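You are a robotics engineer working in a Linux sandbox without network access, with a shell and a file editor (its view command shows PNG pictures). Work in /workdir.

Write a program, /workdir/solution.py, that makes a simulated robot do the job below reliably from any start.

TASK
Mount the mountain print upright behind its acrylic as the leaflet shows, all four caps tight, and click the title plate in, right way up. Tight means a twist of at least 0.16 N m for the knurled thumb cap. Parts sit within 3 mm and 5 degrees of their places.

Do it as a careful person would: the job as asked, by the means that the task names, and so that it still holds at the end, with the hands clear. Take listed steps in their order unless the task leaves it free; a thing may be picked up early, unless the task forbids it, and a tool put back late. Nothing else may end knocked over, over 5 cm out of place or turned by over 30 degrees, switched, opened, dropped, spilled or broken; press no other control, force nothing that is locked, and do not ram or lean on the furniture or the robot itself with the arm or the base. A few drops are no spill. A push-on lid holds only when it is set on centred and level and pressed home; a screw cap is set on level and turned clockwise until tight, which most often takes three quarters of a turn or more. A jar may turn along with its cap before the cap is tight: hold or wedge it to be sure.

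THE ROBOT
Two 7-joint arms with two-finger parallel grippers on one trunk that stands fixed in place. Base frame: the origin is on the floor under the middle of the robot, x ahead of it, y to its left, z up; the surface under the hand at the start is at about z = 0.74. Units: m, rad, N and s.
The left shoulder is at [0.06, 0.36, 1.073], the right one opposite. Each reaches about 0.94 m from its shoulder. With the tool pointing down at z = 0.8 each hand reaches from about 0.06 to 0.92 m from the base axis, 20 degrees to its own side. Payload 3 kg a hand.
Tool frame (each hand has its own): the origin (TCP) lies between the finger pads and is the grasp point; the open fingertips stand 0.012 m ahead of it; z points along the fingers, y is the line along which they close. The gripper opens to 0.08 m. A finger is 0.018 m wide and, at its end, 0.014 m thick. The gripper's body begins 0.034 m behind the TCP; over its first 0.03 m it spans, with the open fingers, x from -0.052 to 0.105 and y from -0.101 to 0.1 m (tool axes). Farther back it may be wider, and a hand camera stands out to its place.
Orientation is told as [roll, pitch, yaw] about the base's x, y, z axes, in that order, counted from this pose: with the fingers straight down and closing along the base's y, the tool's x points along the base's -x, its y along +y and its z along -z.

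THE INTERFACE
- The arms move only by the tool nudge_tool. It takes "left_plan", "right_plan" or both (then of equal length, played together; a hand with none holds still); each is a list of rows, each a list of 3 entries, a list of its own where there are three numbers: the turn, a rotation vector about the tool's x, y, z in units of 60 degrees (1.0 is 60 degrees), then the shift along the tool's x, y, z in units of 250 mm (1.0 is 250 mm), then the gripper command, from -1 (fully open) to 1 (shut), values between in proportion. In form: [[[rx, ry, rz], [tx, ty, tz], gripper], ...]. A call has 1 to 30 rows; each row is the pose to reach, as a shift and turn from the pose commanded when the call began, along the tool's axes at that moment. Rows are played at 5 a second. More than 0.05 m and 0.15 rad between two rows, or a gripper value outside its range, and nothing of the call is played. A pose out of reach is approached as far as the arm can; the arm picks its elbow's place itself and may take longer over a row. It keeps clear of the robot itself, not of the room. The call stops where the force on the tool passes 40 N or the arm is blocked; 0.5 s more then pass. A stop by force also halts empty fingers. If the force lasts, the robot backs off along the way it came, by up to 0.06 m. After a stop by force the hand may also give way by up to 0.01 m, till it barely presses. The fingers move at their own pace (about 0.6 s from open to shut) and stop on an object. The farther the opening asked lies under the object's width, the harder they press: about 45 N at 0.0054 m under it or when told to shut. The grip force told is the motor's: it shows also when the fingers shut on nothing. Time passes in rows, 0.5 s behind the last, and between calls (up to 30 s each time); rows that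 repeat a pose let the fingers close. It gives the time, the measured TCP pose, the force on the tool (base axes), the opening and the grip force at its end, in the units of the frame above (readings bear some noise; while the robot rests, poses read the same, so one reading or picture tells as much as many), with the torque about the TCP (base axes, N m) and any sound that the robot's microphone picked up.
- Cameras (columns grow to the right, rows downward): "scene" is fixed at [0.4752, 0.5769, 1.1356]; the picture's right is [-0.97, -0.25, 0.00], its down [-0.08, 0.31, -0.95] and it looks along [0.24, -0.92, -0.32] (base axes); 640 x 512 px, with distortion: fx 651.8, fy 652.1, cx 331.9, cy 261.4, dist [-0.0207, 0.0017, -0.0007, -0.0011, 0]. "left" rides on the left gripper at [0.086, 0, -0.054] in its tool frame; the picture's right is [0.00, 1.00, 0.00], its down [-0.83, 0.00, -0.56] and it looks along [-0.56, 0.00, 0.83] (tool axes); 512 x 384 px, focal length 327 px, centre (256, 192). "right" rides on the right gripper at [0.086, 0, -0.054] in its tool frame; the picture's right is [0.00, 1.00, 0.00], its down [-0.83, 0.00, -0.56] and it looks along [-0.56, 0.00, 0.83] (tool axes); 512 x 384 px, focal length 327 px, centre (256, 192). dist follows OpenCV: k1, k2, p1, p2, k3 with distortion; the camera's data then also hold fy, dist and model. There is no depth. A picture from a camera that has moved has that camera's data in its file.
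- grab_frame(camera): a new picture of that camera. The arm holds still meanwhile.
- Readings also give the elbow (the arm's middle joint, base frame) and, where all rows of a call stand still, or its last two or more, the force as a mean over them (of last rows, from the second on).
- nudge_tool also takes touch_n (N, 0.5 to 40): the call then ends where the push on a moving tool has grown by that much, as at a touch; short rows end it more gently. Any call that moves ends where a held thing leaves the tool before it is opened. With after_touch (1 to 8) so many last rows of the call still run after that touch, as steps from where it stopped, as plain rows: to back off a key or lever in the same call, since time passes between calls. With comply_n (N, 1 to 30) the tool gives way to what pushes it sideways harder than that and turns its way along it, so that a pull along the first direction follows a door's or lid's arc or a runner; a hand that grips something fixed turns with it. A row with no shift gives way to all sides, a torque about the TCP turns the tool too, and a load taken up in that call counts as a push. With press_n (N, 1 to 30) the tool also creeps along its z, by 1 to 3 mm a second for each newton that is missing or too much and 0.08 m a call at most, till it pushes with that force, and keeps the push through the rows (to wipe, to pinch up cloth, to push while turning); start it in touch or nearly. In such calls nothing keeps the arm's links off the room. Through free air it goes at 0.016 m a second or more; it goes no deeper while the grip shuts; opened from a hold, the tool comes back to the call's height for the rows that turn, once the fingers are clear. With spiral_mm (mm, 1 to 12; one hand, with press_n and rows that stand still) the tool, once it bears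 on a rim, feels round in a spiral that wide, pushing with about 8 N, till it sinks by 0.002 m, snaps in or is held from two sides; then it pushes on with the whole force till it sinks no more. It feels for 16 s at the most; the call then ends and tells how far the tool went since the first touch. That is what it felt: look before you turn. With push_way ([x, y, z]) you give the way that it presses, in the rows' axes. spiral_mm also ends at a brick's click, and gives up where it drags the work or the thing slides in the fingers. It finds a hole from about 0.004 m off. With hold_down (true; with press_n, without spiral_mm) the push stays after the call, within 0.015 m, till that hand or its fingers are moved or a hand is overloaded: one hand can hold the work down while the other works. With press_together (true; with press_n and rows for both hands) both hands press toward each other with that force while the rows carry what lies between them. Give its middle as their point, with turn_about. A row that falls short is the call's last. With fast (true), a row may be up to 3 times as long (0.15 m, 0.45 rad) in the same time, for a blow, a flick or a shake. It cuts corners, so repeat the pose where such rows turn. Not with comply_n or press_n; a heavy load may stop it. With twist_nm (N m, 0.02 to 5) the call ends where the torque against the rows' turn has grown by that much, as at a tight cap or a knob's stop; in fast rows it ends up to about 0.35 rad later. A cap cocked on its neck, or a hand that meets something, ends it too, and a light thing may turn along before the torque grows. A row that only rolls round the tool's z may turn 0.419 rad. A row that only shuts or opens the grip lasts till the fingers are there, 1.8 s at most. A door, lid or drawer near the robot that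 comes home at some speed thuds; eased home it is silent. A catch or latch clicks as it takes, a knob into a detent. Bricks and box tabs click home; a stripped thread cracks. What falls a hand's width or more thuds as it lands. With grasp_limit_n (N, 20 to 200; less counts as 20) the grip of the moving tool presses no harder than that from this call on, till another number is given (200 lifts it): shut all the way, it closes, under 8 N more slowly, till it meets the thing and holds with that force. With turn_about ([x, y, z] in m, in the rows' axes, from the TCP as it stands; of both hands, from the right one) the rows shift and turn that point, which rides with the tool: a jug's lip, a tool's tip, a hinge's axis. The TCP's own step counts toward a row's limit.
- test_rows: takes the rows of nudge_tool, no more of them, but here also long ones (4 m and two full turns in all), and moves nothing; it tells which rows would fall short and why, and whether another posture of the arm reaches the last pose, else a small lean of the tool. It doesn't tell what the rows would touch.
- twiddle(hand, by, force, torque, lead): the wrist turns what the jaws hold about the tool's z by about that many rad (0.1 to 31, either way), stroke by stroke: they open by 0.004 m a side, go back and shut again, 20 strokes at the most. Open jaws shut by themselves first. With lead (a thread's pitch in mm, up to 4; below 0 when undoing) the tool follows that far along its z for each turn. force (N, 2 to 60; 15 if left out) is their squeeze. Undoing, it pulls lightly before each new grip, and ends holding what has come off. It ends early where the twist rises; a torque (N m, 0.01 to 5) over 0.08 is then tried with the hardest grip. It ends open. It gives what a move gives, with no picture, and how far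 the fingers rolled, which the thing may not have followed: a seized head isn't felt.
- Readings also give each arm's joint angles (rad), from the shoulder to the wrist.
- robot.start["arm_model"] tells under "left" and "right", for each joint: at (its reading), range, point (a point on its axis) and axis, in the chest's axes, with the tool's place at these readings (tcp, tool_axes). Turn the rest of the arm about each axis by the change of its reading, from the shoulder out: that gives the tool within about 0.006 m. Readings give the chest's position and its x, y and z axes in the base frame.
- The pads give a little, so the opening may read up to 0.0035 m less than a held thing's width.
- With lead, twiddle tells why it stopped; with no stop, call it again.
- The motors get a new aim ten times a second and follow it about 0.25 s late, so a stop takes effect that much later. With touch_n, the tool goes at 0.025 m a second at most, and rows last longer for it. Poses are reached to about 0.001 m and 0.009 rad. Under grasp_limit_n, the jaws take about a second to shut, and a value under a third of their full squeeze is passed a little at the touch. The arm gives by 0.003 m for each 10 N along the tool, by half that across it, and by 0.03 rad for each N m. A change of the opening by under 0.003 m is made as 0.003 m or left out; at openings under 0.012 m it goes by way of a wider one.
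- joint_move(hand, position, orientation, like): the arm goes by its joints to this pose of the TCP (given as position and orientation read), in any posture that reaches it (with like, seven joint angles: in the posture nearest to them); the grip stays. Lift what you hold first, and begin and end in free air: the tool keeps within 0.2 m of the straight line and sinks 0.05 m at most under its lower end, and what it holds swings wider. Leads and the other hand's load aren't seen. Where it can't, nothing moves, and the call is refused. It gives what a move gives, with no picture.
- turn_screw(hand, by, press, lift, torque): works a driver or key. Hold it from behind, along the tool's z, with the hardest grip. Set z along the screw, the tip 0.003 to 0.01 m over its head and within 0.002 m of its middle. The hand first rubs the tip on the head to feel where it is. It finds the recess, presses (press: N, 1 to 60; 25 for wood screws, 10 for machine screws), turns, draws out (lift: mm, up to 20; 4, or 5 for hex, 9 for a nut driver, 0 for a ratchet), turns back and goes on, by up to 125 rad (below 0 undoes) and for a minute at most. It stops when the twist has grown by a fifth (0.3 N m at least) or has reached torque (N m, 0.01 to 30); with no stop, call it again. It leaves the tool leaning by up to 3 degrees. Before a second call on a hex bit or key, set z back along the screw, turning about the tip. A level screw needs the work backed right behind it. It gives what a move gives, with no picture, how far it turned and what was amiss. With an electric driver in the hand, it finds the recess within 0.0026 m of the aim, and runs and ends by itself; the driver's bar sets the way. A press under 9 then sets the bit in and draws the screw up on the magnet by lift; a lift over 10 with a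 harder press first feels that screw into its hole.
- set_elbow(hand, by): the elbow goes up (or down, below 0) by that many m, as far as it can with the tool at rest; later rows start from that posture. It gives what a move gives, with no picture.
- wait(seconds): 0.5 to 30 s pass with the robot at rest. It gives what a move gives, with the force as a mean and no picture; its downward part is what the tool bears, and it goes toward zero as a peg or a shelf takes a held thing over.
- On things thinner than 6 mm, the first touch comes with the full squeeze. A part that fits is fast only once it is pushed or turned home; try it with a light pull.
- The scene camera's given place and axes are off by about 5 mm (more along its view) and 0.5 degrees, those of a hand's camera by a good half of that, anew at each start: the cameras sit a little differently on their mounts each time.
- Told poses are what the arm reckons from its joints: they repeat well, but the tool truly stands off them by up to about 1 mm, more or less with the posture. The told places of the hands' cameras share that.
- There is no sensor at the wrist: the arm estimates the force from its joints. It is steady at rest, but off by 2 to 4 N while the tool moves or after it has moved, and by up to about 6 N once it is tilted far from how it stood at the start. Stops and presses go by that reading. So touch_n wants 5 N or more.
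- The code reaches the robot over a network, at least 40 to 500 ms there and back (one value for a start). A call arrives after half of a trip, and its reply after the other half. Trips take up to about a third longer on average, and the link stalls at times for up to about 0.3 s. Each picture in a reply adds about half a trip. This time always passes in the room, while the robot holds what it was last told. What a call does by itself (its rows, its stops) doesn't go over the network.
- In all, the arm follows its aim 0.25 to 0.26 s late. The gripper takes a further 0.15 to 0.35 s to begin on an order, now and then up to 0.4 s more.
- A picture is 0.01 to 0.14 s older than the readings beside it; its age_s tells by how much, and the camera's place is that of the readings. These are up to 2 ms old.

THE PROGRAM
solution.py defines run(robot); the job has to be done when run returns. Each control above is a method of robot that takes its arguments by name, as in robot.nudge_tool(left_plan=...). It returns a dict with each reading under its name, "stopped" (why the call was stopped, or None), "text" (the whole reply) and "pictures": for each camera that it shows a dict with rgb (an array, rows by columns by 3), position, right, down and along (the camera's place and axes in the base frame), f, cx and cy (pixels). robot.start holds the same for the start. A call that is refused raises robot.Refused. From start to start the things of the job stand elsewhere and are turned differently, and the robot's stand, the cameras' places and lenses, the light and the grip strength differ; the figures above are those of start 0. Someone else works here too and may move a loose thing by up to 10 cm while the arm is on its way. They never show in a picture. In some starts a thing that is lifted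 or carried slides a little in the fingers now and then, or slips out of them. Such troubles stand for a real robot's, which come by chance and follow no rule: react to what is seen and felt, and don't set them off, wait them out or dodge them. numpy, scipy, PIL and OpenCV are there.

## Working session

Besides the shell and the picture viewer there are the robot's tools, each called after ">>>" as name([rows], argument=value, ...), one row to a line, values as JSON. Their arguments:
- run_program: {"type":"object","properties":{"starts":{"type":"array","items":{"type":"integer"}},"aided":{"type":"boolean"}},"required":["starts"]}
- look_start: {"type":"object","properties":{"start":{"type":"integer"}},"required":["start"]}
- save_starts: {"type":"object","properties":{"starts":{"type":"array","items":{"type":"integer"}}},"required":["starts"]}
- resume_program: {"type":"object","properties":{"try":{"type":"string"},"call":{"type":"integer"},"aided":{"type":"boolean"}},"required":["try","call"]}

Start 0 reads:
time: 0.0
left_position: [0.5523, -0.0261, 1.0186]
left_orientation: [-0.002, -0.002, 0.0]
left_force: [0.0, 0.0, 0.0]
left_moment: [0.0, 0.0, 0.0]
left_gripper_width: 0.08
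left_grasp_force: 0.1
left_joint angles: [0.597, 0.279, 0.075, 1.838, -0.024, 1.023, 0.681]
left_elbow: [0.1938, 0.2621, 1.3541]
right_position: [0.4645, -0.515, 1.0735]
right_orientation: [0.002, 0.002, 0.0]
right_force: [0.0, 0.0, 0.0]
right_moment: [0.0, 0.0, 0.0]
right_gripper_width: 0.08
right_grasp_force: 0.1
right_joint angles: [-0.363, -0.346, -0.003, 2.431, -0.002, 1.058, -0.365]
right_elbow: [0.0329, -0.35, 1.3981]
chest position: [-0.0001, -0.0, 1.073]
chest axes: [[1.0, 0.0004, 0.0], [-0.0004, 1.0, 0.0], [0.0, 0.0, 1.0]]
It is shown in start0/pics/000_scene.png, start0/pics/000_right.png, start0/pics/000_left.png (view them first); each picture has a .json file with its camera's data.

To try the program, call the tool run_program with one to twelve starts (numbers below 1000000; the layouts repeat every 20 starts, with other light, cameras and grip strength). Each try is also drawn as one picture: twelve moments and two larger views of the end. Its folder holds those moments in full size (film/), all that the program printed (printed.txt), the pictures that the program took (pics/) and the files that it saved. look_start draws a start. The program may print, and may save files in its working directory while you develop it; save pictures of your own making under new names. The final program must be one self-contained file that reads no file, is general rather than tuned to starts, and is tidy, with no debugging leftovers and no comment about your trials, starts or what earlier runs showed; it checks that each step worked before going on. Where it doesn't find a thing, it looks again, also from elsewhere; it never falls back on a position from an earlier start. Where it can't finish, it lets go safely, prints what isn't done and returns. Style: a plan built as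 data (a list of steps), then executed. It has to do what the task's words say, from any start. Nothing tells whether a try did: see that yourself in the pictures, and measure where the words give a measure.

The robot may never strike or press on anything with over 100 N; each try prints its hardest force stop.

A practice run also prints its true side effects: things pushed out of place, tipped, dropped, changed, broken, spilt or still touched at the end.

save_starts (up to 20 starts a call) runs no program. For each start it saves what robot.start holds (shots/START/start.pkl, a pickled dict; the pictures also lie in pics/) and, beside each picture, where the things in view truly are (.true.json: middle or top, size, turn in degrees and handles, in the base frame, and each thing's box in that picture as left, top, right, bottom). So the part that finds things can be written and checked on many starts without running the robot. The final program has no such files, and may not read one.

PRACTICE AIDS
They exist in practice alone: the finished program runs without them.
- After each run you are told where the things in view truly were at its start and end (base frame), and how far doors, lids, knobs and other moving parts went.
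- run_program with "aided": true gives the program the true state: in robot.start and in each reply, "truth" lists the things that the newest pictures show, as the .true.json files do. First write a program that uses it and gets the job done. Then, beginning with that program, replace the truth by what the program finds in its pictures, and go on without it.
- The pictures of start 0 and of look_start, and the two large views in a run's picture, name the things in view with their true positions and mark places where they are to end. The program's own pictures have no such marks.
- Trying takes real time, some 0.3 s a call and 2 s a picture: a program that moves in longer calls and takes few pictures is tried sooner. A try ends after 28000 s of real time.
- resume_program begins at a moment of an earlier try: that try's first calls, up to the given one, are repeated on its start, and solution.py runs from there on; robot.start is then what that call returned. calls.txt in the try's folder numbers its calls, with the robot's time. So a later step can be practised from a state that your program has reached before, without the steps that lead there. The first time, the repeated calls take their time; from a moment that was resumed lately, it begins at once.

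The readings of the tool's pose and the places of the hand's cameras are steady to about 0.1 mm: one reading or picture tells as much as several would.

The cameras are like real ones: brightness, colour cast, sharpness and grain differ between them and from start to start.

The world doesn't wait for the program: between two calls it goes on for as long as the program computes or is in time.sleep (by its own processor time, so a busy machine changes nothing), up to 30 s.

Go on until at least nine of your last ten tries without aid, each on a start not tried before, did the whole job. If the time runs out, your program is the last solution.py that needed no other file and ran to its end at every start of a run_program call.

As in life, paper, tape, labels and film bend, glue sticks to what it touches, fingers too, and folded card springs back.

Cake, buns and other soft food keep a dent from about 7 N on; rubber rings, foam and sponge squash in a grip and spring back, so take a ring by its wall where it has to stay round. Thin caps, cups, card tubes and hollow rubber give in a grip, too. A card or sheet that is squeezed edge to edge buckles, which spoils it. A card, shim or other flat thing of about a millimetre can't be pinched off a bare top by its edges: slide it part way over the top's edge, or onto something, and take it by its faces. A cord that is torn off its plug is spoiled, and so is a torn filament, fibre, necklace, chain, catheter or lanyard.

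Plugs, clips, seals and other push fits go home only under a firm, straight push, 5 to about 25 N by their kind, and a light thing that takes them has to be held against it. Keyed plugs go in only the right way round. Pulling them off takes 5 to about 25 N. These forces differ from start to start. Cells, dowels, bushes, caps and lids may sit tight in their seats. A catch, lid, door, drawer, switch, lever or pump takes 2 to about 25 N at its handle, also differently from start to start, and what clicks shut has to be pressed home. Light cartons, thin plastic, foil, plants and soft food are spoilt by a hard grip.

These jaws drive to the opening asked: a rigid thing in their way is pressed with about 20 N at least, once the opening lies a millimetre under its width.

```bash
cd /workdir && ls -laR . | head -50 && cat start0/pics/*.json
```

```text
.:
total 16
drwxr-xr-x  4 agent agent 4096 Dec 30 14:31 .
drwxr-xr-x 22 root  root  4096 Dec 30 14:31 ..
drwxr-xr-x  2 agent agent 4096 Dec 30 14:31 pics
drwxr-xr-x  3 agent agent 4096 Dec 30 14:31 start0

./pics:
total 8
drwxr-xr-x 2 agent agent 4096 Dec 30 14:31 .
drwxr-xr-x 4 agent agent 4096 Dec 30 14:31 ..

./start0:
total 12
drwxr-xr-x 3 agent agent 4096 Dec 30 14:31 .
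drwxr-xr-x 4 agent agent 4096 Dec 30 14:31 ..
drwxr-xr-x 2 agent agent 4096 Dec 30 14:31 pics

./start0/pics:
total 948
drwxr-xr-x 2 agent agent   4096 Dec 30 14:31 .
drwxr-xr-x 3 agent agent   4096 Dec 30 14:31 ..
-rw-r--r-- 1 agent agent    197 Jan  1  1970 000_left.json
-rw-r--r-- 1 agent agent 277742 Jan  1  1970 000_left.png
-rw-r--r-- 1 agent agent    192 Jan  1  1970 000_right.json
-rw-r--r-- 1 agent agent 297046 Jan  1  1970 000_right.png
-rw-r--r-- 1 agent agent    278 Jan  1  1970 000_scene.json
-rw-r--r-- 1 agent agent 371105 Jan  1  1970 000_scene.png
{"position": [0.4656, -0.0259, 1.0731], "right": [0.0001, 1.0, -0.0022], "down": [0.8259, 0.0012, 0.5639], "along": [0.5639, -0.0018, -0.8259], "f": 326.8, "cx": 256.0, "cy": 192.0, "age_s": 0.053}{"position": [0.3785, -0.5143, 1.1258], "right": [0.0001, 1.0, -0.0], "down": [0.8278, -0.0, 0.5609], "along": [0.5609, -0.0001, -0.8278], "f": 326.8, "cx": 256.0, "cy": 192.0, "age_s": 0.027}{"position": [0.4752, 0.5769, 1.1356], "right": [-0.9681, -0.2505, 0.0], "down": [-0.0809, 0.3126, -0.9464], "along": [0.237, -0.9163, -0.3229], "f": 651.8, "cx": 331.9, "cy": 261.4, "fy": 652.1, "dist": [-0.0207, 0.0017, -0.0007, -0.0011, 0], "model": "radial", "age_s": 0.055}
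```

View /workdir/start0/pics/000_scene.png

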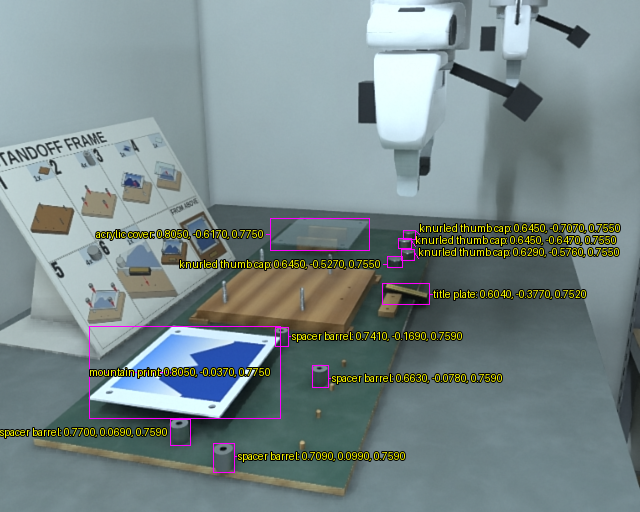

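View /workdir/start0/pics/000_left.png

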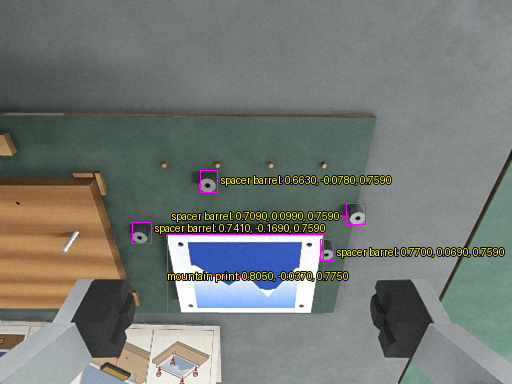

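View /workdir/start0/pics/000_right.png

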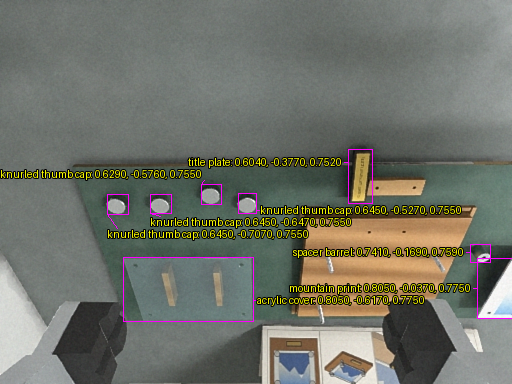

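>>> save_starts(starts=[0,1,2,3,4,5,6,7,8,9,10,11,12,13,14,15,16,17,18,19])

```text
shots/0: start.pkl, pics/000_scene.true.json, pics/000_right.true.json, pics/000_left.true.json
shots/1: start.pkl, pics/000_scene.true.json, pics/000_right.true.json, pics/000_left.true.json
shots/2: start.pkl, pics/000_scene.true.json, pics/000_right.true.json, pics/000_left.true.json
shots/3: start.pkl, pics/000_scene.true.json, pics/000_right.true.json, pics/000_left.true.json
shots/4: start.pkl, pics/000_scene.true.json, pics/000_right.true.json, pics/000_left.true.json
shots/5: start.pkl, pics/000_scene.true.json, pics/000_right.true.json, pics/000_left.true.json
shots/6: start.pkl, pics/000_scene.true.json, pics/000_right.true.json, pics/000_left.true.json
shots/7: start.pkl, pics/000_scene.true.json, pics/000_right.true.json, pics/000_left.true.json
shots/8: start.pkl, pics/000_scene.true.json, pics/000_right.true.json, pics/000_left.true.json
shots/9: start.pkl, pics/000_scene.true.json, pics/000_right.true.json, pics/000_left.true.json
shots/10: start.pkl, pics/000_scene.true.json, pics/000_right.true.json, pics/000_left.true.json
shots/11: start.pkl, pics/000_scene.true.json, pics/000_right.true.json, pics/000_left.true.json
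shots/12: start.pkl, pics/000_scene.true.json, pics/000_right.true.json, pics/000_left.true.json
shots/13: start.pkl, pics/000_scene.true.json, pics/000_right.true.json, pics/000_left.true.json
shots/14: start.pkl, pics/000_scene.true.json, pics/000_right.true.json, pics/000_left.true.json
shots/15: start.pkl, pics/000_scene.true.json, pics/000_right.true.json, pics/000_left.true.json
shots/16: start.pkl, pics/000_scene.true.json, pics/000_right.true.json, pics/000_left.true.json
shots/17: start.pkl, pics/000_scene.true.json, pics/000_right.true.json, pics/000_left.true.json
shots/18: start.pkl, pics/000_scene.true.json, pics/000_right.true.json, pics/000_left.true.json
shots/19: start.pkl, pics/000_scene.true.json, pics/000_right.true.json, pics/000_left.true.json
```

```bash
cd /workdir && nproc && free -g && python3 -c "import cv2, numpy, scipy, sys; print(cv2.__version__, numpy.__version__, scipy.__version__, sys.version)"; pip list 2>/dev/null
```

```text
2
               total        used        free      shared  buff/cache   available
Mem:               3           0           3           0           0           3
Swap:              0           0           0
4.12.0 2.3.5 1.16.1 3.13.15 (main, Aug  5 2026, 12:25:43) [GCC 15.3.0]
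```

```bash
cd /workdir && ls -R shots/0 && cat shots/0/pics/000_scene.true.json && python3 -c "
import pickle
d=pickle.load(open('shots/0/start.pkl','rb'))
for k,v in d.items():
    if k=='pictures':
        for c,p in v.items():
            print(c,{a:(b if a!='rgb' else b.shape) for a,b in p.items()})
    else: print(k,':',v)
"
```

```text
shots/0:
pics
start.pkl

shots/0/pics:
000_left.json
000_left.png
000_left.true.json
000_right.json
000_right.png
000_right.true.json
000_scene.json
000_scene.png
000_scene.true.json
{"time_s": 0.0, "things": [{"name": "spacer barrel", "centre": [0.741, -0.169, 0.759], "size": [0.018, 0.018, 0.02], "yaw": -26.0, "tilt": 0, "foot_top_z": [0.749, 0.769], "box": [275, 327, 288, 346]}, {"name": "spacer barrel", "centre": [0.663, -0.078, 0.759], "size": [0.018, 0.018, 0.02], "yaw": 93.0, "tilt": 0, "foot_top_z": [0.749, 0.769], "box": [312, 365, 328, 387]}, {"name": "spacer barrel", "centre": [0.709, 0.099, 0.759], "size": [0.018, 0.018, 0.02], "yaw": -94.0, "tilt": 0, "foot_top_z": [0.749, 0.769], "box": [213, 443, 234, 472]}, {"name": "spacer barrel", "centre": [0.77, 0.069, 0.759], "size": [0.018, 0.018, 0.02], "yaw": 142.0, "tilt": 0, "foot_top_z": [0.749, 0.769], "box": [170, 419, 190, 445]}, {"name": "mountain print", "centre": [0.805, -0.037, 0.775], "size": [0.19, 0.15, 0.003], "yaw": -90.0, "tilt": 0, "foot_top_z": [0.774, 0.777], "box": [89, 326, 280, 418]}, {"name": "acrylic cover", "centre": [0.805, -0.617, 0.775], "size": [0.19, 0.15, 0.003], "yaw": -90.0, "tilt": 0, "foot_top_z": [0.774, 0.777], "box": [270, 218, 369, 250]}, {"name": "knurled thumb cap", "centre": [0.645, -0.527, 0.755], "size": [0.025, 0.025, 0.013], "yaw": -90.0, "tilt": 0, "foot_top_z": [0.749, 0.762], "box": [387, 256, 402, 267]}, {"name": "knurled thumb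 cap", "centre": [0.629, -0.576, 0.755], "size": [0.025, 0.025, 0.013], "yaw": 91.0, "tilt": 0, "foot_top_z": [0.749, 0.762], "box": [401, 249, 414, 260]}, {"name": "knurled thumb cap", "centre": [0.645, -0.647, 0.755], "size": [0.025, 0.025, 0.013], "yaw": -90.0, "tilt": 0, "foot_top_z": [0.749, 0.762], "box": [398, 238, 411, 248]}, {"name": "knurled thumb cap", "centre": [0.645, -0.707, 0.755], "size": [0.025, 0.025, 0.013], "yaw": -90.0, "tilt": 0, "foot_top_z": [0.749, 0.762], "box": [403, 230, 415, 239]}, {"name": "title plate", "centre": [0.604, -0.377, 0.752], "size": [0.072, 0.022, 0.016], "yaw": 1.0, "tilt": 10, "foot_top_z": [0.738, 0.767], "box": [382, 283, 429, 304]}]}stopped : None
text : time: 0.0
left_position: [0.5523, -0.0261, 1.0186]
left_orientation: [-0.002, -0.002, 0.0]
left_force: [0.0, 0.0, 0.0]
left_moment: [0.0, 0.0, 0.0]
left_gripper_width: 0.08
left_grasp_force: 0.1
left_joint angles: [0.597, 0.279, 0.075, 1.838, -0.024, 1.023, 0.681]
left_elbow: [0.1938, 0.2621, 1.3541]
right_position: [0.4645, -0.515, 1.0735]
right_orientation: [0.002, 0.002, 0.0]
right_force: [0.0, 0.0, 0.0]
right_moment: [0.0, 0.0, 0.0]
right_gripper_width: 0.08
right_grasp_force: 0.1
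right_joint angles: [-0.363, -0.346, -0.003, 2.431, -0.002, 1.058, -0.365]
right_elbow: [0.0329, -0.35, 1.3981]
chest position: [-0.0001, -0.0, 1.073]
chest axes: [[1.0, 0.0004, 0.0], [-0.0004, 1.0, 0.0], [0.0, 0.0, 1.0]]
time : 0.0
left_position : [0.5523, -0.0261, 1.0186]
left_orientation : [-0.002, -0.002, 0.0]
left_force : [0.0, 0.0, 0.0]
left_moment : [0.0, 0.0, 0.0]
left_gripper_width : 0.08
left_grasp_force : 0.1
left_joint angles : [0.597, 0.279, 0.075, 1.838, -0.024, 1.023, 0.681]
left_elbow : [0.1938, 0.2621, 1.3541]
right_position : [0.4645, -0.515, 1.0735]
right_orientation : [0.002, 0.002, 0.0]
right_force : [0.0, 0.0, 0.0]
right_moment : [0.0, 0.0, 0.0]
right_gripper_width : 0.08
right_grasp_force : 0.1
right_joint angles : [-0.363, -0.346, -0.003, 2.431, -0.002, 1.058, -0.365]
right_elbow : [0.0329, -0.35, 1.3981]
chest position : [-0.0001, -0.0, 1.073]
chest axes : [[1.0, 0.0004, 0.0], [-0.0004, 1.0, 0.0], [0.0, 0.0, 1.0]]
scene {'position': array([0.4752, 0.5769, 1.1356]), 'right': array([-0.9681, -0.2505,  0.    ]), 'down': array([-0.0809,  0.3126, -0.9464]), 'along': array([ 0.237 , -0.9163, -0.3229]), 'f': 651.8, 'cx': 331.9, 'cy': 261.4, 'fy': 652.1, 'dist': array([-0.0207,  0.0017, -0.0007, -0.0011,  0.    ]), 'model': 'radial', 'age_s': 0.055, 'rgb': (512, 640, 3)}
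right {'position': array([ 0.3785, -0.5143,  1.1258]), 'right': array([ 1.e-04,  1.e+00, -0.e+00]), 'down': array([ 0.8278, -0.    ,  0.5609]), 'along': array([ 5.609e-01, -1.000e-04, -8.278e-01]), 'f': 326.8, 'cx': 256.0, 'cy': 192.0, 'age_s': 0.027, 'rgb': (384, 512, 3)}
left {'position': array([ 0.4656, -0.0259,  1.0731]), 'right': array([ 1.0e-04,  1.0e+00, -2.2e-03]), 'down': array([0.8259, 0.0012, 0.5639]), 'along': array([ 0.5639, -0.0018, -0.8259]), 'f': 326.8, 'cx': 256.0, 'cy': 192.0, 'age_s': 0.053, 'rgb': (384, 512, 3)}
arm_model : {'left': {'at': [0.59708, 0.27925, 0.07435, 1.83783, -0.02409, 1.02346, 0.68033], 'range': [[-2.86234, 2.86234], [-1.72788, 1.72788], [-2.86234, 2.86234], [0.10472, 3.03687], [-2.86234, 2.86234], [-0.57596, 3.12414], [-3.64774, 2.07694]], 'point': [[0.06, 0.36, 0.0], [0.06, 0.36, 0.0], [0.132, 0.311, 0.3038], [0.194, 0.2615, 0.2811], [0.4835, 0.0294, 0.1523], [0.4835, 0.0294, 0.1523], [0.5521, -0.0261, 0.0455]], 'axis': [[0.0, 0.0, -1.0], [0.5623, 0.827, 0.0], [-0.228, 0.155, -0.9612], [0.6197, 0.7846, -0.0205], [-0.6642, 0.5382, 0.5189], [0.6296, 0.7769, 0.0001], [-0.0015, 0.0011, 1.0]], 'slides': [False, False, False, False, False, False, False], 'tcp': [0.5522, -0.0262, -0.0545], 'tool_axes': [[-1.0, 0.0008, -0.0015], [0.0008, 1.0, -0.0011], [0.0015, -0.0011, -1.0]]}, 'right': {'at': [-0.36233, -0.34488, -0.00401, 2.43159, -0.00105, 1.05697, -0.36495], 'range': [[-2.86234, 2.86234], [-1.72788, 1.72788], [-2.86234, 2.86234], [0.10472, 3.03687], [-2.86234, 2.86234], [-0.57596, 3.12414], [-3.64774, 2.07694]], 'point': [[0.06, -0.36, 0.0], [0.06, -0.36, 0.0], [-0.0399, -0.3221, 0.2974], [0.0326, -0.35, 0.3253], [0.3825, -0.484, 0.2076], [0.3825, -0.484, 0.2076], [0.4645, -0.5153, 0.1004]], 'axis': [[0.0, 0.0, 1.0], [0.3545, 0.9351,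 0.0], [-0.3161, 0.1198, 0.9411], [0.358, 0.9337, 0.0014], [0.8124, -0.3108, -0.4934], [0.3575, 0.9339, 0.0004], [-0.002, 0.0012, -1.0]], 'slides': [False, False, False, False, False, False, False], 'tcp': [0.4643, -0.5152, 0.0004], 'tool_axes': [[-1.0, 0.0006, 0.002], [0.0006, 1.0, 0.0012], [-0.002, 0.0012, -1.0]]}}
```

```bash
cd /workdir && mkdir -p tmp && cat > tmp/mont.py <<'E'
import cv2, numpy as np, sys
def mont(ims, cols, scale=1.0):
    ims=[cv2.resize(i,None,fx=scale,fy=scale,interpolation=cv2.INTER_AREA if scale<1 else cv2.INTER_CUBIC) for i in ims]
    h=max(i.shape[0] for i in ims); w=max(i.shape[1] for i in ims)
    rows=(len(ims)+cols-1)//cols
    out=np.zeros((rows*h,cols*w,3),np.uint8)
    for k,i in enumerate(ims):
        out[(k//cols)*h:(k//cols)*h+i.shape[0],(k%cols)*w:(k%cols)*w+i.shape[1]]=i
    return out
if __name__=='__main__':
    for part in range(4):
        ims=[]
        for s in range(part*5,part*5+5):
            i=cv2.imread(f'shots/{s}/pics/000_scene.png'); cv2.putText(i,str(s),(5,30),0,1,(0,0,255),2); ims.append(i)
        cv2.imwrite(f'tmp/scene{part}.png',mont(ims,3,0.9))
E
python3 tmp/mont.py
```

```text
(no output)
```

View /workdir/tmp/scene0.png

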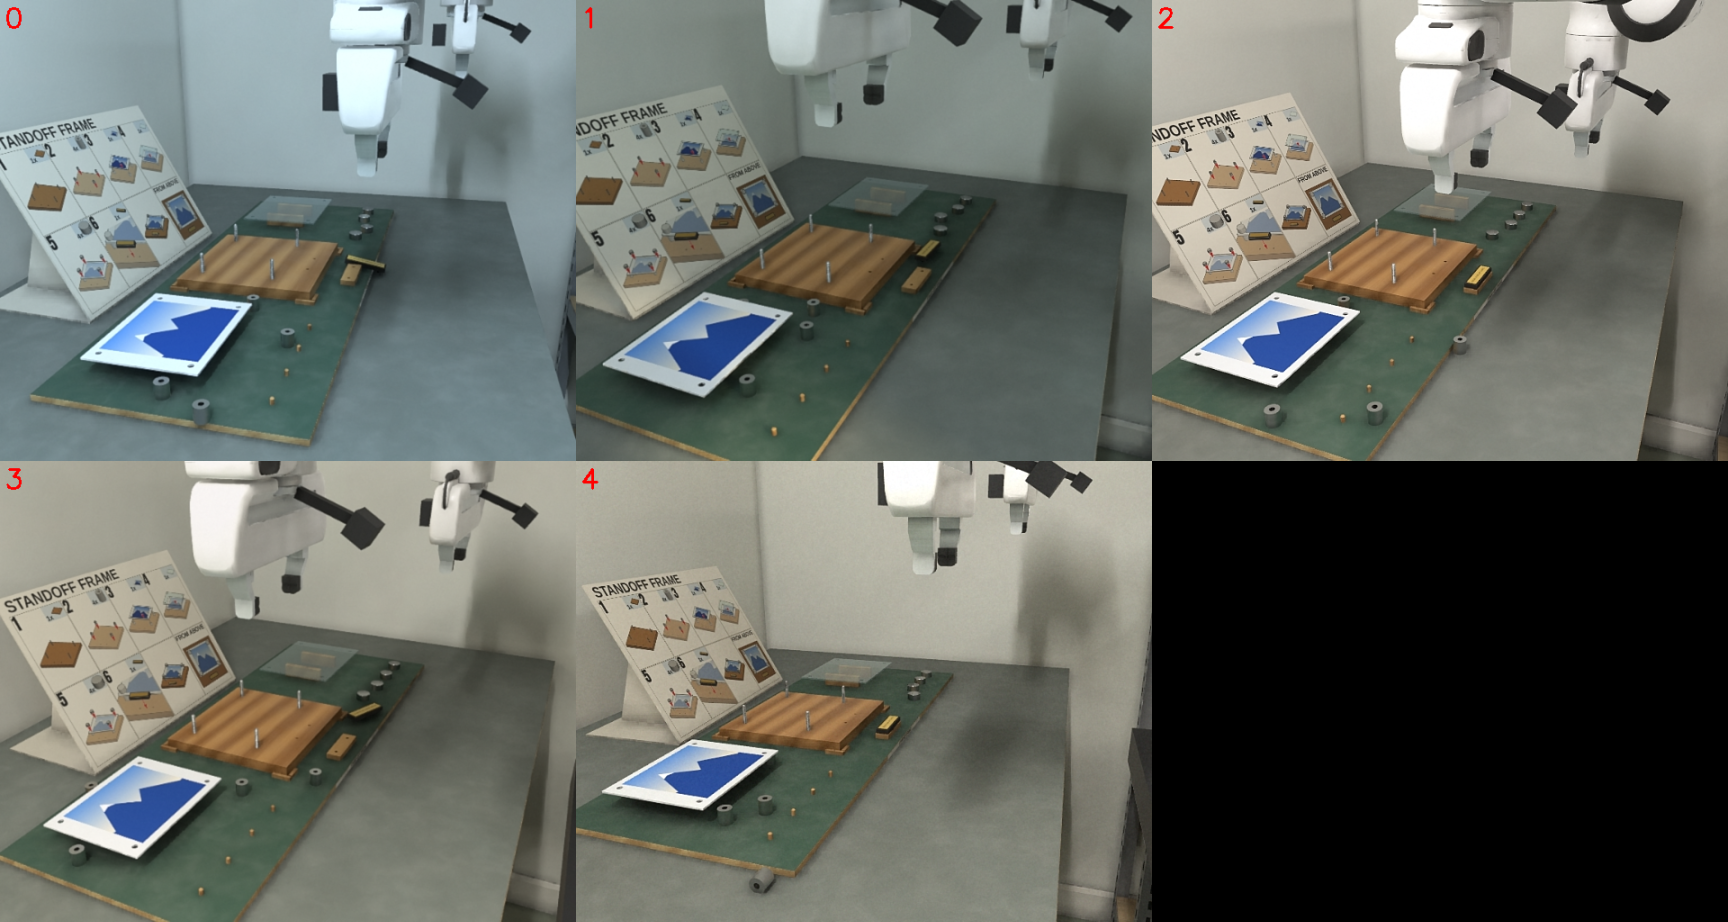

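```bash
cd /workdir && python3 -c "
import json,pickle
for s in range(20):
    seen={}
    for c in ['scene','left','right']:
        for t in json.load(open(f'shots/{s}/pics/000_{c}.true.json'))['things']:
            seen[(t['name'],tuple(t['centre']))]=t
    d=pickle.load(open(f'shots/{s}/start.pkl','rb'))
    print('==',s,d['left_position'],d['right_position'],d['pictures']['scene']['position'],d['chest position'])
    for k,t in sorted(seen.items()):
        print('  ',t['name'][:14],t['centre'],t['yaw'],t['tilt'], t['size'] if s<2 or t['name'][0] in 'mt' else '')
" | head -130
```

```text
== 0 [0.5523, -0.0261, 1.0186] [0.4645, -0.515, 1.0735] [0.4752 0.5769 1.1356] [-0.0001, -0.0, 1.073]
   acrylic cover [0.805, -0.617, 0.775] -90.0 0 [0.19, 0.15, 0.003]
   knurled thumb  [0.629, -0.576, 0.755] 91.0 0 [0.025, 0.025, 0.013]
   knurled thumb  [0.645, -0.707, 0.755] -90.0 0 [0.025, 0.025, 0.013]
   knurled thumb  [0.645, -0.647, 0.755] -90.0 0 [0.025, 0.025, 0.013]
   knurled thumb  [0.645, -0.527, 0.755] -90.0 0 [0.025, 0.025, 0.013]
   mountain print [0.805, -0.037, 0.775] -90.0 0 [0.19, 0.15, 0.003]
   spacer barrel [0.663, -0.078, 0.759] 93.0 0 [0.018, 0.018, 0.02]
   spacer barrel [0.709, 0.099, 0.759] -94.0 0 [0.018, 0.018, 0.02]
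   spacer barrel [0.741, -0.169, 0.759] -26.0 0 [0.018, 0.018, 0.02]
   spacer barrel [0.77, 0.069, 0.759] 142.0 0 [0.018, 0.018, 0.02]
   title plate [0.604, -0.377, 0.752] 1.0 10 [0.072, 0.022, 0.016]
== 1 [0.5241, -0.0136, 1.0974] [0.4216, -0.4204, 1.0778] [0.2929 0.4658 1.2064] [-0.0001, 0.0, 1.073]
   acrylic cover [0.755, -0.617, 0.775] -90.0 0 [0.19, 0.15, 0.003]
   knurled thumb  [0.595, -0.707, 0.755] -90.0 0 [0.025, 0.025, 0.013]
   knurled thumb  [0.595, -0.647, 0.755] -90.0 0 [0.025, 0.025, 0.013]
   knurled thumb  [0.595, -0.527, 0.755] -90.0 0 [0.025, 0.025, 0.013]
   knurled thumb  [0.614, -0.59, 0.755] -152.0 0 [0.025, 0.025, 0.013]
   mountain print [0.755, -0.037, 0.775] -90.0 0 [0.19, 0.15, 0.003]
   spacer barrel [0.654, -0.123, 0.759] -143.0 0 [0.018, 0.018, 0.02]
   spacer barrel [0.66, 0.006, 0.759] 166.0 0 [0.018, 0.018, 0.02]
   spacer barrel [0.675, -0.18, 0.759] 75.0 0 [0.018, 0.018, 0.02]
   spacer barrel [0.77, -0.141, 0.759] -4.0 0 [0.018, 0.018, 0.02]
   standoff job b [0.705, -0.327, 0.757] -90.0 0 [0.86, 0.33, 0.034]
   title plate [0.585, -0.426, 0.757] 87.0 0 [0.072, 0.022, 0.016]
== 2 [0.4841, -0.0372, 1.0408] [0.4197, -0.3863, 0.9921] [0.2668 0.5194 1.2166] [-0.0002, 0.0, 1.0729]
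   acrylic cover [0.755, -0.617, 0.775] -90.0 0 
   knurled thumb  [0.595, -0.707, 0.755] -90.0 0 
   knurled thumb  [0.595, -0.647, 0.755] -90.0 0 
   knurled thumb  [0.595, -0.587, 0.755] -90.0 0 
   knurled thumb  [0.613, -0.522, 0.755] 129.0 0 
   mountain print [0.755, -0.037, 0.775] -90.0 0 [0.19, 0.15, 0.003]
   spacer barrel [0.529, -0.143, 0.75] -172.0 0 
   spacer barrel [0.561, 0.038, 0.759] 176.0 0 
   spacer barrel [0.666, 0.087, 0.759] -52.0 0 
   spacer barrel [0.729, -0.166, 0.759] 126.0 0 
   standoff job b [0.705, -0.327, 0.757] -90.0 0 
   studded oak pa [0.725, -0.327, 0.775] -90.0 0 
   title plate [0.57, -0.327, 0.759] -90.0 0 [0.072, 0.022, 0.016]
== 3 [0.4844, -0.0244, 1.0924] [0.3864, -0.4237, 1.0572] [0.2141 0.4848 1.2441] [0.0002, 0.0, 1.0729]
   acrylic cover [0.705, -0.617, 0.775] -90.0 0 
   knurled thumb  [0.545, -0.707, 0.755] -90.0 0 
   knurled thumb  [0.545, -0.647, 0.755] -90.0 0 
   knurled thumb  [0.545, -0.587, 0.755] -90.0 0 
   knurled thumb  [0.554, -0.528, 0.755] 0.0 0 
   mountain print [0.705, -0.037, 0.775] -90.0 0 [0.19, 0.15, 0.003]
   spacer barrel [0.519, -0.216, 0.759] 47.0 0 
   spacer barrel [0.605, -0.146, 0.759] -11.0 0 
   spacer barrel [0.714, 0.07, 0.759] 41.0 0 
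   spacer barrel [0.799, -0.048, 0.759] -57.0 0 
   standoff job b [0.655, -0.327, 0.757] -90.0 0 
   studded oak pa [0.675, -0.327, 0.775] -90.0 0 
   title plate [0.524, -0.454, 0.757] 66.0 0 [0.072, 0.022, 0.016]
== 4 [0.4083, 0.0376, 1.0681] [0.3795, -0.4495, 1.0909] [0.2936 0.5801 1.1013] [0.0, 0.0001, 1.073]
   acrylic cover [0.755, -0.617, 0.775] -90.0 0 
   knurled thumb  [0.577, -0.526, 0.755] 152.0 0 
   knurled thumb  [0.595, -0.707, 0.755] -90.0 0 
   knurled thumb  [0.595, -0.647, 0.755] -90.0 0 
   knurled thumb  [0.595, -0.587, 0.755] -90.0 0 
   mountain print [0.755, -0.037, 0.775] -90.0 0 [0.19, 0.15, 0.003]
   spacer barrel [0.565, 0.127, 0.748] 0.0 90 
   spacer barrel [0.631, -0.002, 0.759] -145.0 0 
   spacer barrel [0.665, 0.036, 0.759] -95.0 0 
   spacer barrel [0.702, -0.143, 0.759] 127.0 0 
   title plate [0.57, -0.327, 0.759] -90.0 0 [0.072, 0.022, 0.016]
== 5 [0.409, -0.036, 1.0724] [0.3706, -0.3805, 1.0603] [0.1834 0.4745 1.1601] [0.0001, 0.0001, 1.0731]
   acrylic cover [0.705, -0.667, 0.775] -90.0 0 
   knurled thumb  [0.545, -0.757, 0.755] -90.0 0 
   knurled thumb  [0.545, -0.637, 0.755] -90.0 0 
   knurled thumb  [0.545, -0.577, 0.755] -90.0 0 
   knurled thumb  [0.554, -0.683, 0.755] -42.0 0 
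   mountain print [0.705, -0.087, 0.775] -90.0 0 [0.19, 0.15, 0.003]
   spacer barrel [0.467, -0.029, 0.748] -97.0 90 
   spacer barrel [0.517, -0.046, 0.759] -180.0 0 
   spacer barrel [0.561, -0.217, 0.759] -163.0 0 
   spacer barrel [0.653, 0.067, 0.75] -143.0 0 
   standoff job b [0.655, -0.377, 0.757] -90.0 0 
   studded oak pa [0.675, -0.377, 0.775] -90.0 0 
   title plate [0.52, -0.377, 0.759] -90.0 0 [0.072, 0.022, 0.016]
== 6 [0.4823, -0.0543, 1.0314] [0.3534, -0.4197, 1.0734] [0.0583 0.7222 1.3531] [-0.0, -0.0001, 1.0731]
   acrylic cover [0.705, -0.667, 0.775] -90.0 0 
   knurled thumb  [0.533, -0.649, 0.755] -14.0 0 
   knurled thumb  [0.545, -0.757, 0.755] -90.0 0 
   knurled thumb  [0.545, -0.697, 0.755] -90.0 0 
   knurled thumb  [0.545, -0.577, 0.755] -90.0 0 
   mountain print [0.705, -0.087, 0.775] -90.0 0 [0.19, 0.15, 0.003]
   spacer barrel [0.529, -0.3, 0.759] 59.0 0 
   spacer barrel [0.572, -0.113, 0.759] 109.0 0 
   spacer barrel [0.618, -0.025, 0.759] -23.0 0 
   spacer barrel [0.71, 0.026, 0.759] 15.0 0 
   standoff job b [0.655, -0.377, 0.757] -90.0 0 
   title plate [0.52, -0.377, 0.759] -90.0 0 [0.072, 0.022, 0.016]
== 7 [0.4794, -0.0747, 1.0456] [0.3956, -0.5392, 1.0933] [0.1978 0.4929 1.2158] [0.0, 0.0001, 1.0731]
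   acrylic cover [0.705, -0.617, 0.775] -90.0 0 
   knurled thumb  [0.537, -0.6, 0.755] -179.0 0 
   knurled thumb  [0.545, -0.707, 0.755] -90.0 0 
   knurled thumb  [0.545, -0.647, 0.755] -90.0 0 
   knurled thumb  [0.545, -0.527, 0.755] -90.0 0 
   mountain print [0.705, -0.037, 0.775] -90.0 0 [0.19, 0.15, 0.003]
   spacer barrel [0.492, -0.099, 0.759] 5.0 0 
   spacer barrel [0.518, 0.084, 0.759] -45.0 0 
   spacer barrel [0.538, -0.193, 0.759] -39.0 0 
   spacer barrel [0.656, -0.179, 0.759] -76.0 0 
   standoff job b [0.655, -0.327, 0.757] -90.0 0 
   studded oak pa [0.675, -0.327, 0.775] -90.0 0 
   title plate [0.52, -0.327, 0.759] -90.0 0 [0.072, 0.022, 0.016]
== 8 [0.4823, -0.0522, 0.9939] [0.4789, -0.4921, 1.0349] [0.3402 0.8489 1.3036] [-0.0, -0.0001, 1.073]
   acrylic cover [0.705, -0.717, 0.775] -90.0 0 
   knurled thumb  [0.531, -0.804, 0.755] -79.0 0 
   knurled thumb  [0.545, -0.747, 0.755] -90.0 0 
   knurled thumb  [0.545, -0.627, 0.755] -90.0 0 
   knurled thumb  [0.548, -0.668, 0.755] 99.0 0 
   mountain print [0.705, -0.137, 0.775] -90.0 0 [0.19, 0.15, 0.003]
   spacer barrel [0.465, -0.179, 0.748] -81.0 90 
   spacer barrel [0.476, 0.007, 0.75] -135.0 0 
   spacer barrel [0.589, -0.172, 0.759] -125.0 0 
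   spacer barrel [0.603, -0.263, 0.759] 32.0 0 
   standoff job b [0.655, -0.427, 0.757] -90.0 0 
   studded oak pa [0.675, -0.427, 0.775] -90.0 0 
   title plate [0.52, -0.427, 0.759] -90.0 0 [0.072, 0.022, 0.016]
== 9 [0.5374, -0.0045, 1.0769] [0.4301, -0.5298, 1.0756] [0.1704 0.4559 1.1435] [0.0001, 0.0, 1.0731]
   acrylic cover [0.705, -0.667, 0.775] -90.0 0 
   knurled thumb  [0.53, -0.582, 0.755] -22.0 0 
   knurled thumb  [0.531, -0.685, 0.755] 85.0 0 
   knurled thumb  [0.542, -0.745, 0.755] 173.0 0 
   knurled thumb  [0.545, -0.637, 0.755] -90.0 0 
   mountain print [0.705, -0.087, 0.775] -90.0 0 [0.19, 0.15, 0.003]
   spacer barrel [0.48, -0.142, 0.75] 85.0 0 
   spacer barrel [0.617, -0.049, 0.759] 69.0 0 
   spacer barrel [0.641, -0.211, 0.759] 136.0 0 Exception ignored on flushing sys.stdout:
BrokenPipeError: [Errno 32] Broken pipe
```

```bash
cd /workdir && cat > tmp/lay.py <<'E'
import json,pickle,numpy as np,cv2
from mont import mont
ims=[]
for s in range(20):
    seen={}
    for c in ['scene','left','right']:
        for t in json.load(open(f'shots/{s}/pics/000_{c}.true.json'))['things']:
            seen[(t['name'],tuple(t['centre']))]=t
    d=pickle.load(open(f'shots/{s}/start.pkl','rb'))
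    pr=[t for t in seen.values() if t['name'].startswith('mount')][0]
    ac=[t for t in seen.values() if t['name'].startswith('acry')][0]
    o=np.array([ac['centre'][0]-0.05,ac['centre'][1]+0.29,0])
    f=lambda t: '(%.3f %.3f %.3f y%d t%d)'%(*(np.array(t['centre'])-o),t['yaw'],t['tilt'])
    print(s,'o',o[:2].round(3),'print',f(pr),'acr',f(ac))
    print('    B',' '.join(f(t) for t in seen.values() if t['name'].startswith('spacer')))
    print('    C',' '.join(f(t) for t in seen.values() if t['name'].startswith('knur')))
    print('    T',' '.join(f(t) for t in seen.values() if t['name'].startswith('title')),[ (t['name'],f(t),t['size']) for t in seen.values() if t['name'].startswith('stud')][:1] if s in(2,) else '')
E
PYTHONPATH=tmp python3 tmp/lay.py; cat shots/2/pics/000_scene.true.json | python3 -c "
import json,sys
for t in json.load(sys.stdin)['things']:
    if t['name'][:2]=='st': print(t)"
```

```text
{'name': 'standoff job board', 'centre': [0.705, -0.327, 0.757], 'size': [0.86, 0.33, 0.034], 'yaw': -90.0, 'tilt': 0, 'foot_top_z': [0.74, 0.774], 'box': [-4, 208, 449, 522]}
{'name': 'studded oak panel', 'centre': [0.725, -0.327, 0.775], 'size': [0.23, 0.22, 0.052], 'yaw': -90.0, 'tilt': 0, 'foot_top_z': [0.749, 0.801], 'box': [169, 243, 361, 343]}Traceback (most recent call last):
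  File "/workdir/tmp/lay.py", line 1, in <module>
    import json,pickle,numpy as np,cv2
ModuleNotFoundError: No module named 'cv2'
```

```bash
cd /workdir && echo $PYTHONPATH; python3 tmp/lay.py
```

```text
0 o [ 0.755 -0.327] print (0.050 0.290 0.775 y-90 t0) acr (0.050 -0.290 0.775 y-90 t0)
    B (-0.014 0.158 0.759 y-26 t0) (-0.092 0.249 0.759 y93 t0) (-0.046 0.426 0.759 y-94 t0) (0.015 0.396 0.759 y142 t0)
    C (-0.110 -0.200 0.755 y-90 t0) (-0.126 -0.249 0.755 y91 t0) (-0.110 -0.320 0.755 y-90 t0) (-0.110 -0.380 0.755 y-90 t0)
    T (-0.151 -0.050 0.752 y1 t10) 
1 o [ 0.705 -0.327] print (0.050 0.290 0.775 y-90 t0) acr (0.050 -0.290 0.775 y-90 t0)
    B (-0.045 0.333 0.759 y166 t0) (-0.030 0.147 0.759 y75 t0) (-0.051 0.204 0.759 y-143 t0) (0.065 0.186 0.759 y-4 t0)
    C (-0.110 -0.200 0.755 y-90 t0) (-0.091 -0.263 0.755 y-152 t0) (-0.110 -0.320 0.755 y-90 t0) (-0.110 -0.380 0.755 y-90 t0)
    T (-0.120 -0.099 0.757 y87 t0) 
2 o [ 0.705 -0.327] print (0.050 0.290 0.775 y-90 t0) acr (0.050 -0.290 0.775 y-90 t0)
    B (-0.144 0.365 0.759 y176 t0) (0.024 0.161 0.759 y126 t0) (-0.176 0.184 0.750 y-172 t0) (-0.039 0.414 0.759 y-52 t0)
    C (-0.092 -0.195 0.755 y129 t0) (-0.110 -0.260 0.755 y-90 t0) (-0.110 -0.320 0.755 y-90 t0) (-0.110 -0.380 0.755 y-90 t0)
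    T (-0.135 0.000 0.759 y-90 t0) [('studded oak panel', '(0.020 0.000 0.775 y-90 t0)', [0.23, 0.22, 0.052])]
3 o [ 0.655 -0.327] print (0.050 0.290 0.775 y-90 t0) acr (0.050 -0.290 0.775 y-90 t0)
    B (-0.050 0.181 0.759 y-11 t0) (0.144 0.279 0.759 y-57 t0) (-0.136 0.111 0.759 y47 t0) (0.059 0.397 0.759 y41 t0)
    C (-0.101 -0.201 0.755 y0 t0) (-0.110 -0.260 0.755 y-90 t0) (-0.110 -0.320 0.755 y-90 t0) (-0.110 -0.380 0.755 y-90 t0)
    T (-0.131 -0.127 0.757 y66 t0) 
4 o [ 0.705 -0.327] print (0.050 0.290 0.775 y-90 t0) acr (0.050 -0.290 0.775 y-90 t0)
    B (-0.003 0.184 0.759 y127 t0) (-0.040 0.363 0.759 y-95 t0) (-0.140 0.454 0.748 y0 t90) (-0.074 0.325 0.759 y-145 t0)
    C (-0.128 -0.199 0.755 y152 t0) (-0.110 -0.260 0.755 y-90 t0) (-0.110 -0.320 0.755 y-90 t0) (-0.110 -0.380 0.755 y-90 t0)
    T (-0.135 0.000 0.759 y-90 t0) 
5 o [ 0.655 -0.377] print (0.050 0.290 0.775 y-90 t0) acr (0.050 -0.290 0.775 y-90 t0)
    B (-0.094 0.160 0.759 y-163 t0) (-0.138 0.331 0.759 y-180 t0) (-0.002 0.444 0.750 y-143 t0) (-0.188 0.348 0.748 y-97 t90)
    C (-0.110 -0.200 0.755 y-90 t0) (-0.110 -0.260 0.755 y-90 t0) (-0.101 -0.306 0.755 y-42 t0) (-0.110 -0.380 0.755 y-90 t0)
    T (-0.135 0.000 0.759 y-90 t0) 
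6 o [ 0.655 -0.377] print (0.050 0.290 0.775 y-90 t0) acr (0.050 -0.290 0.775 y-90 t0)
    B (-0.037 0.352 0.759 y-23 t0) (0.055 0.403 0.759 y15 t0) (-0.083 0.264 0.759 y109 t0) (-0.126 0.077 0.759 y59 t0)
    C (-0.110 -0.200 0.755 y-90 t0) (-0.122 -0.272 0.755 y-14 t0) (-0.110 -0.320 0.755 y-90 t0) (-0.110 -0.380 0.755 y-90 t0)
    T (-0.135 0.000 0.759 y-90 t0) 
7 o [ 0.655 -0.327] print (0.050 0.290 0.775 y-90 t0) acr (0.050 -0.290 0.775 y-90 t0)
    B (0.001 0.148 0.759 y-76 t0) (-0.163 0.228 0.759 y5 t0) (-0.117 0.134 0.759 y-39 t0) (-0.137 0.411 0.759 y-45 t0)
    C (-0.110 -0.200 0.755 y-90 t0) (-0.118 -0.273 0.755 y-179 t0) (-0.110 -0.320 0.755 y-90 t0) (-0.110 -0.380 0.755 y-90 t0)
    T (-0.135 0.000 0.759 y-90 t0) 
8 o [ 0.655 -0.427] print (0.050 0.290 0.775 y-90 t0) acr (0.050 -0.290 0.775 y-90 t0)
    B (-0.190 0.248 0.748 y-81 t90) (-0.052 0.164 0.759 y32 t0) (-0.179 0.434 0.750 y-135 t0) (-0.066 0.255 0.759 y-125 t0)
    C (-0.110 -0.200 0.755 y-90 t0) (-0.107 -0.241 0.755 y99 t0) (-0.110 -0.320 0.755 y-90 t0) (-0.124 -0.377 0.755 y-79 t0)
    T (-0.135 0.000 0.759 y-90 t0) 
9 o [ 0.655 -0.377] print (0.050 0.290 0.775 y-90 t0) acr (0.050 -0.290 0.775 y-90 t0)
    B (-0.014 0.166 0.759 y136 t0) (-0.175 0.235 0.750 y85 t0) (-0.011 0.413 0.759 y-146 t0) (-0.038 0.328 0.759 y69 t0)
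    C (-0.125 -0.205 0.755 y-22 t0) (-0.110 -0.260 0.755 y-90 t0) (-0.124 -0.308 0.755 y85 t0) (-0.113 -0.368 0.755 y173 t0)
    T (-0.147 -0.026 0.759 y129 t7) 
10 o [ 0.655 -0.377] print (0.050 0.290 0.775 y-90 t0) acr (0.050 -0.290 0.775 y-90 t0)
    B (-0.159 0.369 0.759 y82 t0) (-0.037 0.138 0.759 y105 t0) (-0.041 0.453 0.748 y8 t90) (-0.163 -0.094 0.759 y41 t0)
    C (-0.110 -0.200 0.755 y-90 t0) (-0.110 -0.260 0.755 y-90 t0) (-0.122 -0.312 0.755 y0 t0) (-0.110 -0.380 0.755 y-90 t0)
    T (-0.112 0.010 0.756 y88 t35) 
11 o [ 0.655 -0.377] print (0.050 0.290 0.775 y-90 t0) acr (0.050 -0.290 0.775 y-90 t0)
    B (-0.152 0.380 0.759 y4 t0) (-0.037 0.312 0.759 y157 t0) (0.001 0.166 0.759 y-46 t0) (-0.182 0.124 0.748 y-89 t90)
    C (-0.110 -0.200 0.755 y-90 t0) (-0.120 -0.270 0.755 y-53 t0) (-0.110 -0.320 0.755 y-90 t0) (-0.110 -0.380 0.755 y-90 t0)
    T (-0.135 0.000 0.759 y-90 t0) 
12 o [ 0.755 -0.327] print (0.050 0.290 0.775 y-90 t0) acr (0.050 -0.290 0.775 y-90 t0)
    B (-0.042 0.332 0.759 y-63 t0) (-0.072 0.146 0.759 y97 t0) (-0.003 0.446 0.748 y-177 t90) (-0.121 0.392 0.759 y-162 t0)
    C (-0.116 -0.186 0.755 y161 t0) (-0.110 -0.260 0.755 y-90 t0) (-0.116 -0.306 0.755 y-60 t0) (-0.110 -0.380 0.755 y-90 t0)
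    T (-0.135 0.000 0.759 y-90 t0) 
13 o [ 0.655 -0.327] print (0.050 0.290 0.775 y-90 t0) acr (0.050 -0.290 0.775 y-90 t0)
    B (-0.164 0.149 0.759 y-109 t0) (-0.047 0.184 0.759 y175 t0) (-0.057 0.141 0.759 y54 t0) (0.052 0.147 0.759 y-5 t0)
    C (-0.116 -0.184 0.755 y11 t0) (-0.110 -0.260 0.755 y-90 t0) (-0.129 -0.329 0.755 y-41 t0) (-0.110 -0.380 0.755 y-90 t0)
    T (-0.143 -0.098 0.757 y-151 t0) 
14 o [ 0.655 -0.327] print (0.050 0.290 0.775 y-90 t0) acr (0.050 -0.290 0.775 y-90 t0)
    B (-0.164 0.394 0.759 y166 t0) (-0.097 0.179 0.759 y138 t0) (0.147 0.272 0.759 y166 t0) (-0.054 0.246 0.759 y35 t0)
    C (-0.128 -0.182 0.755 y-69 t0) (-0.110 -0.260 0.755 y-90 t0) (-0.110 -0.320 0.755 y-90 t0) (-0.110 -0.380 0.755 y-90 t0)
    T (-0.135 0.000 0.759 y-90 t0) 
15 o [ 0.655 -0.377] print (0.050 0.290 0.775 y-90 t0) acr (0.050 -0.290 0.775 y-90 t0)
    B (-0.105 0.300 0.759 y80 t0) (0.029 0.157 0.759 y34 t0) (-0.075 0.340 0.759 y39 t0) (-0.119 0.099 0.759 y-122 t0)
    C (-0.110 -0.200 0.755 y-90 t0) (-0.110 -0.260 0.755 y-90 t0) (-0.110 -0.320 0.755 y-90 t0) (-0.112 -0.368 0.755 y22 t0)
    T (-0.135 0.000 0.759 y-90 t0) 
16 o [ 0.705 -0.327] print (0.050 0.290 0.775 y-90 t0) acr (0.050 -0.290 0.775 y-90 t0)
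    B (-0.058 0.223 0.759 y43 t0) (-0.165 0.443 0.750 y-129 t0) (-0.067 0.442 0.750 y-52 t0) (0.148 0.264 0.759 y-149 t0)
    C (-0.110 -0.200 0.755 y-90 t0) (-0.110 -0.260 0.755 y-90 t0) (-0.128 -0.331 0.755 y-102 t0) (-0.110 -0.380 0.755 y-90 t0)
    T (-0.148 -0.069 0.753 y-149 t10) 
17 o [ 0.705 -0.327] print (0.050 0.290 0.775 y-90 t0) acr (0.050 -0.290 0.775 y-90 t0)
    B (-0.085 0.446 0.748 y-1 t90) (-0.057 0.395 0.759 y166 t0) (0.124 0.140 0.759 y-3 t0) (-0.139 0.363 0.759 y57 t0)
    C (-0.110 -0.200 0.755 y-90 t0) (-0.125 -0.247 0.755 y-138 t0) (-0.110 -0.320 0.755 y-90 t0) (-0.110 -0.380 0.755 y-90 t0)
    T (-0.151 -0.074 0.757 y89 t0) 
18 o [ 0.705 -0.327] print (0.050 0.290 0.775 y-90 t0) acr (0.050 -0.290 0.775 y-90 t0)
    B (0.145 0.281 0.759 y-153 t0) (-0.179 0.231 0.750 y-97 t0) (-0.162 0.380 0.759 y-131 t0) (0.120 0.171 0.759 y-141 t0)
    C (-0.110 -0.200 0.755 y-90 t0) (-0.110 -0.260 0.755 y-90 t0) (-0.110 -0.320 0.755 y-90 t0) (-0.110 -0.380 0.755 y-90 t0)
    T (-0.146 -0.059 0.753 y-177 t9) 
19 o [ 0.755 -0.327] print (0.050 0.290 0.775 y-90 t0) acr (0.050 -0.290 0.775 y-90 t0)
    B (0.000 0.414 0.759 y-158 t0) (-0.131 0.346 0.759 y88 t0) (-0.127 0.394 0.759 y-124 t0) (0.003 0.177 0.759 y-52 t0)
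    C (-0.110 -0.200 0.755 y-90 t0) (-0.110 -0.260 0.755 y-90 t0) (-0.110 -0.320 0.755 y-90 t0) (-0.110 -0.380 0.755 y-90 t0)
    T (-0.135 0.000 0.759 y-90 t0) 
```

```bash
cd /workdir && cat > tmp/m2.py <<'E'
import cv2
from mont import mont
ims=[]
for s in [9,10,13,16,17,18]:
    for c in ['left','right']:
        i=cv2.imread(f'shots/{s}/pics/000_{c}.png'); cv2.putText(i,str(s),(5,30),0,1,(0,0,255),2); ims.append(i)
cv2.imwrite('tmp/a.png',mont(ims,4,0.9))
E
python3 tmp/m2.py
```

```text
(no output)
```

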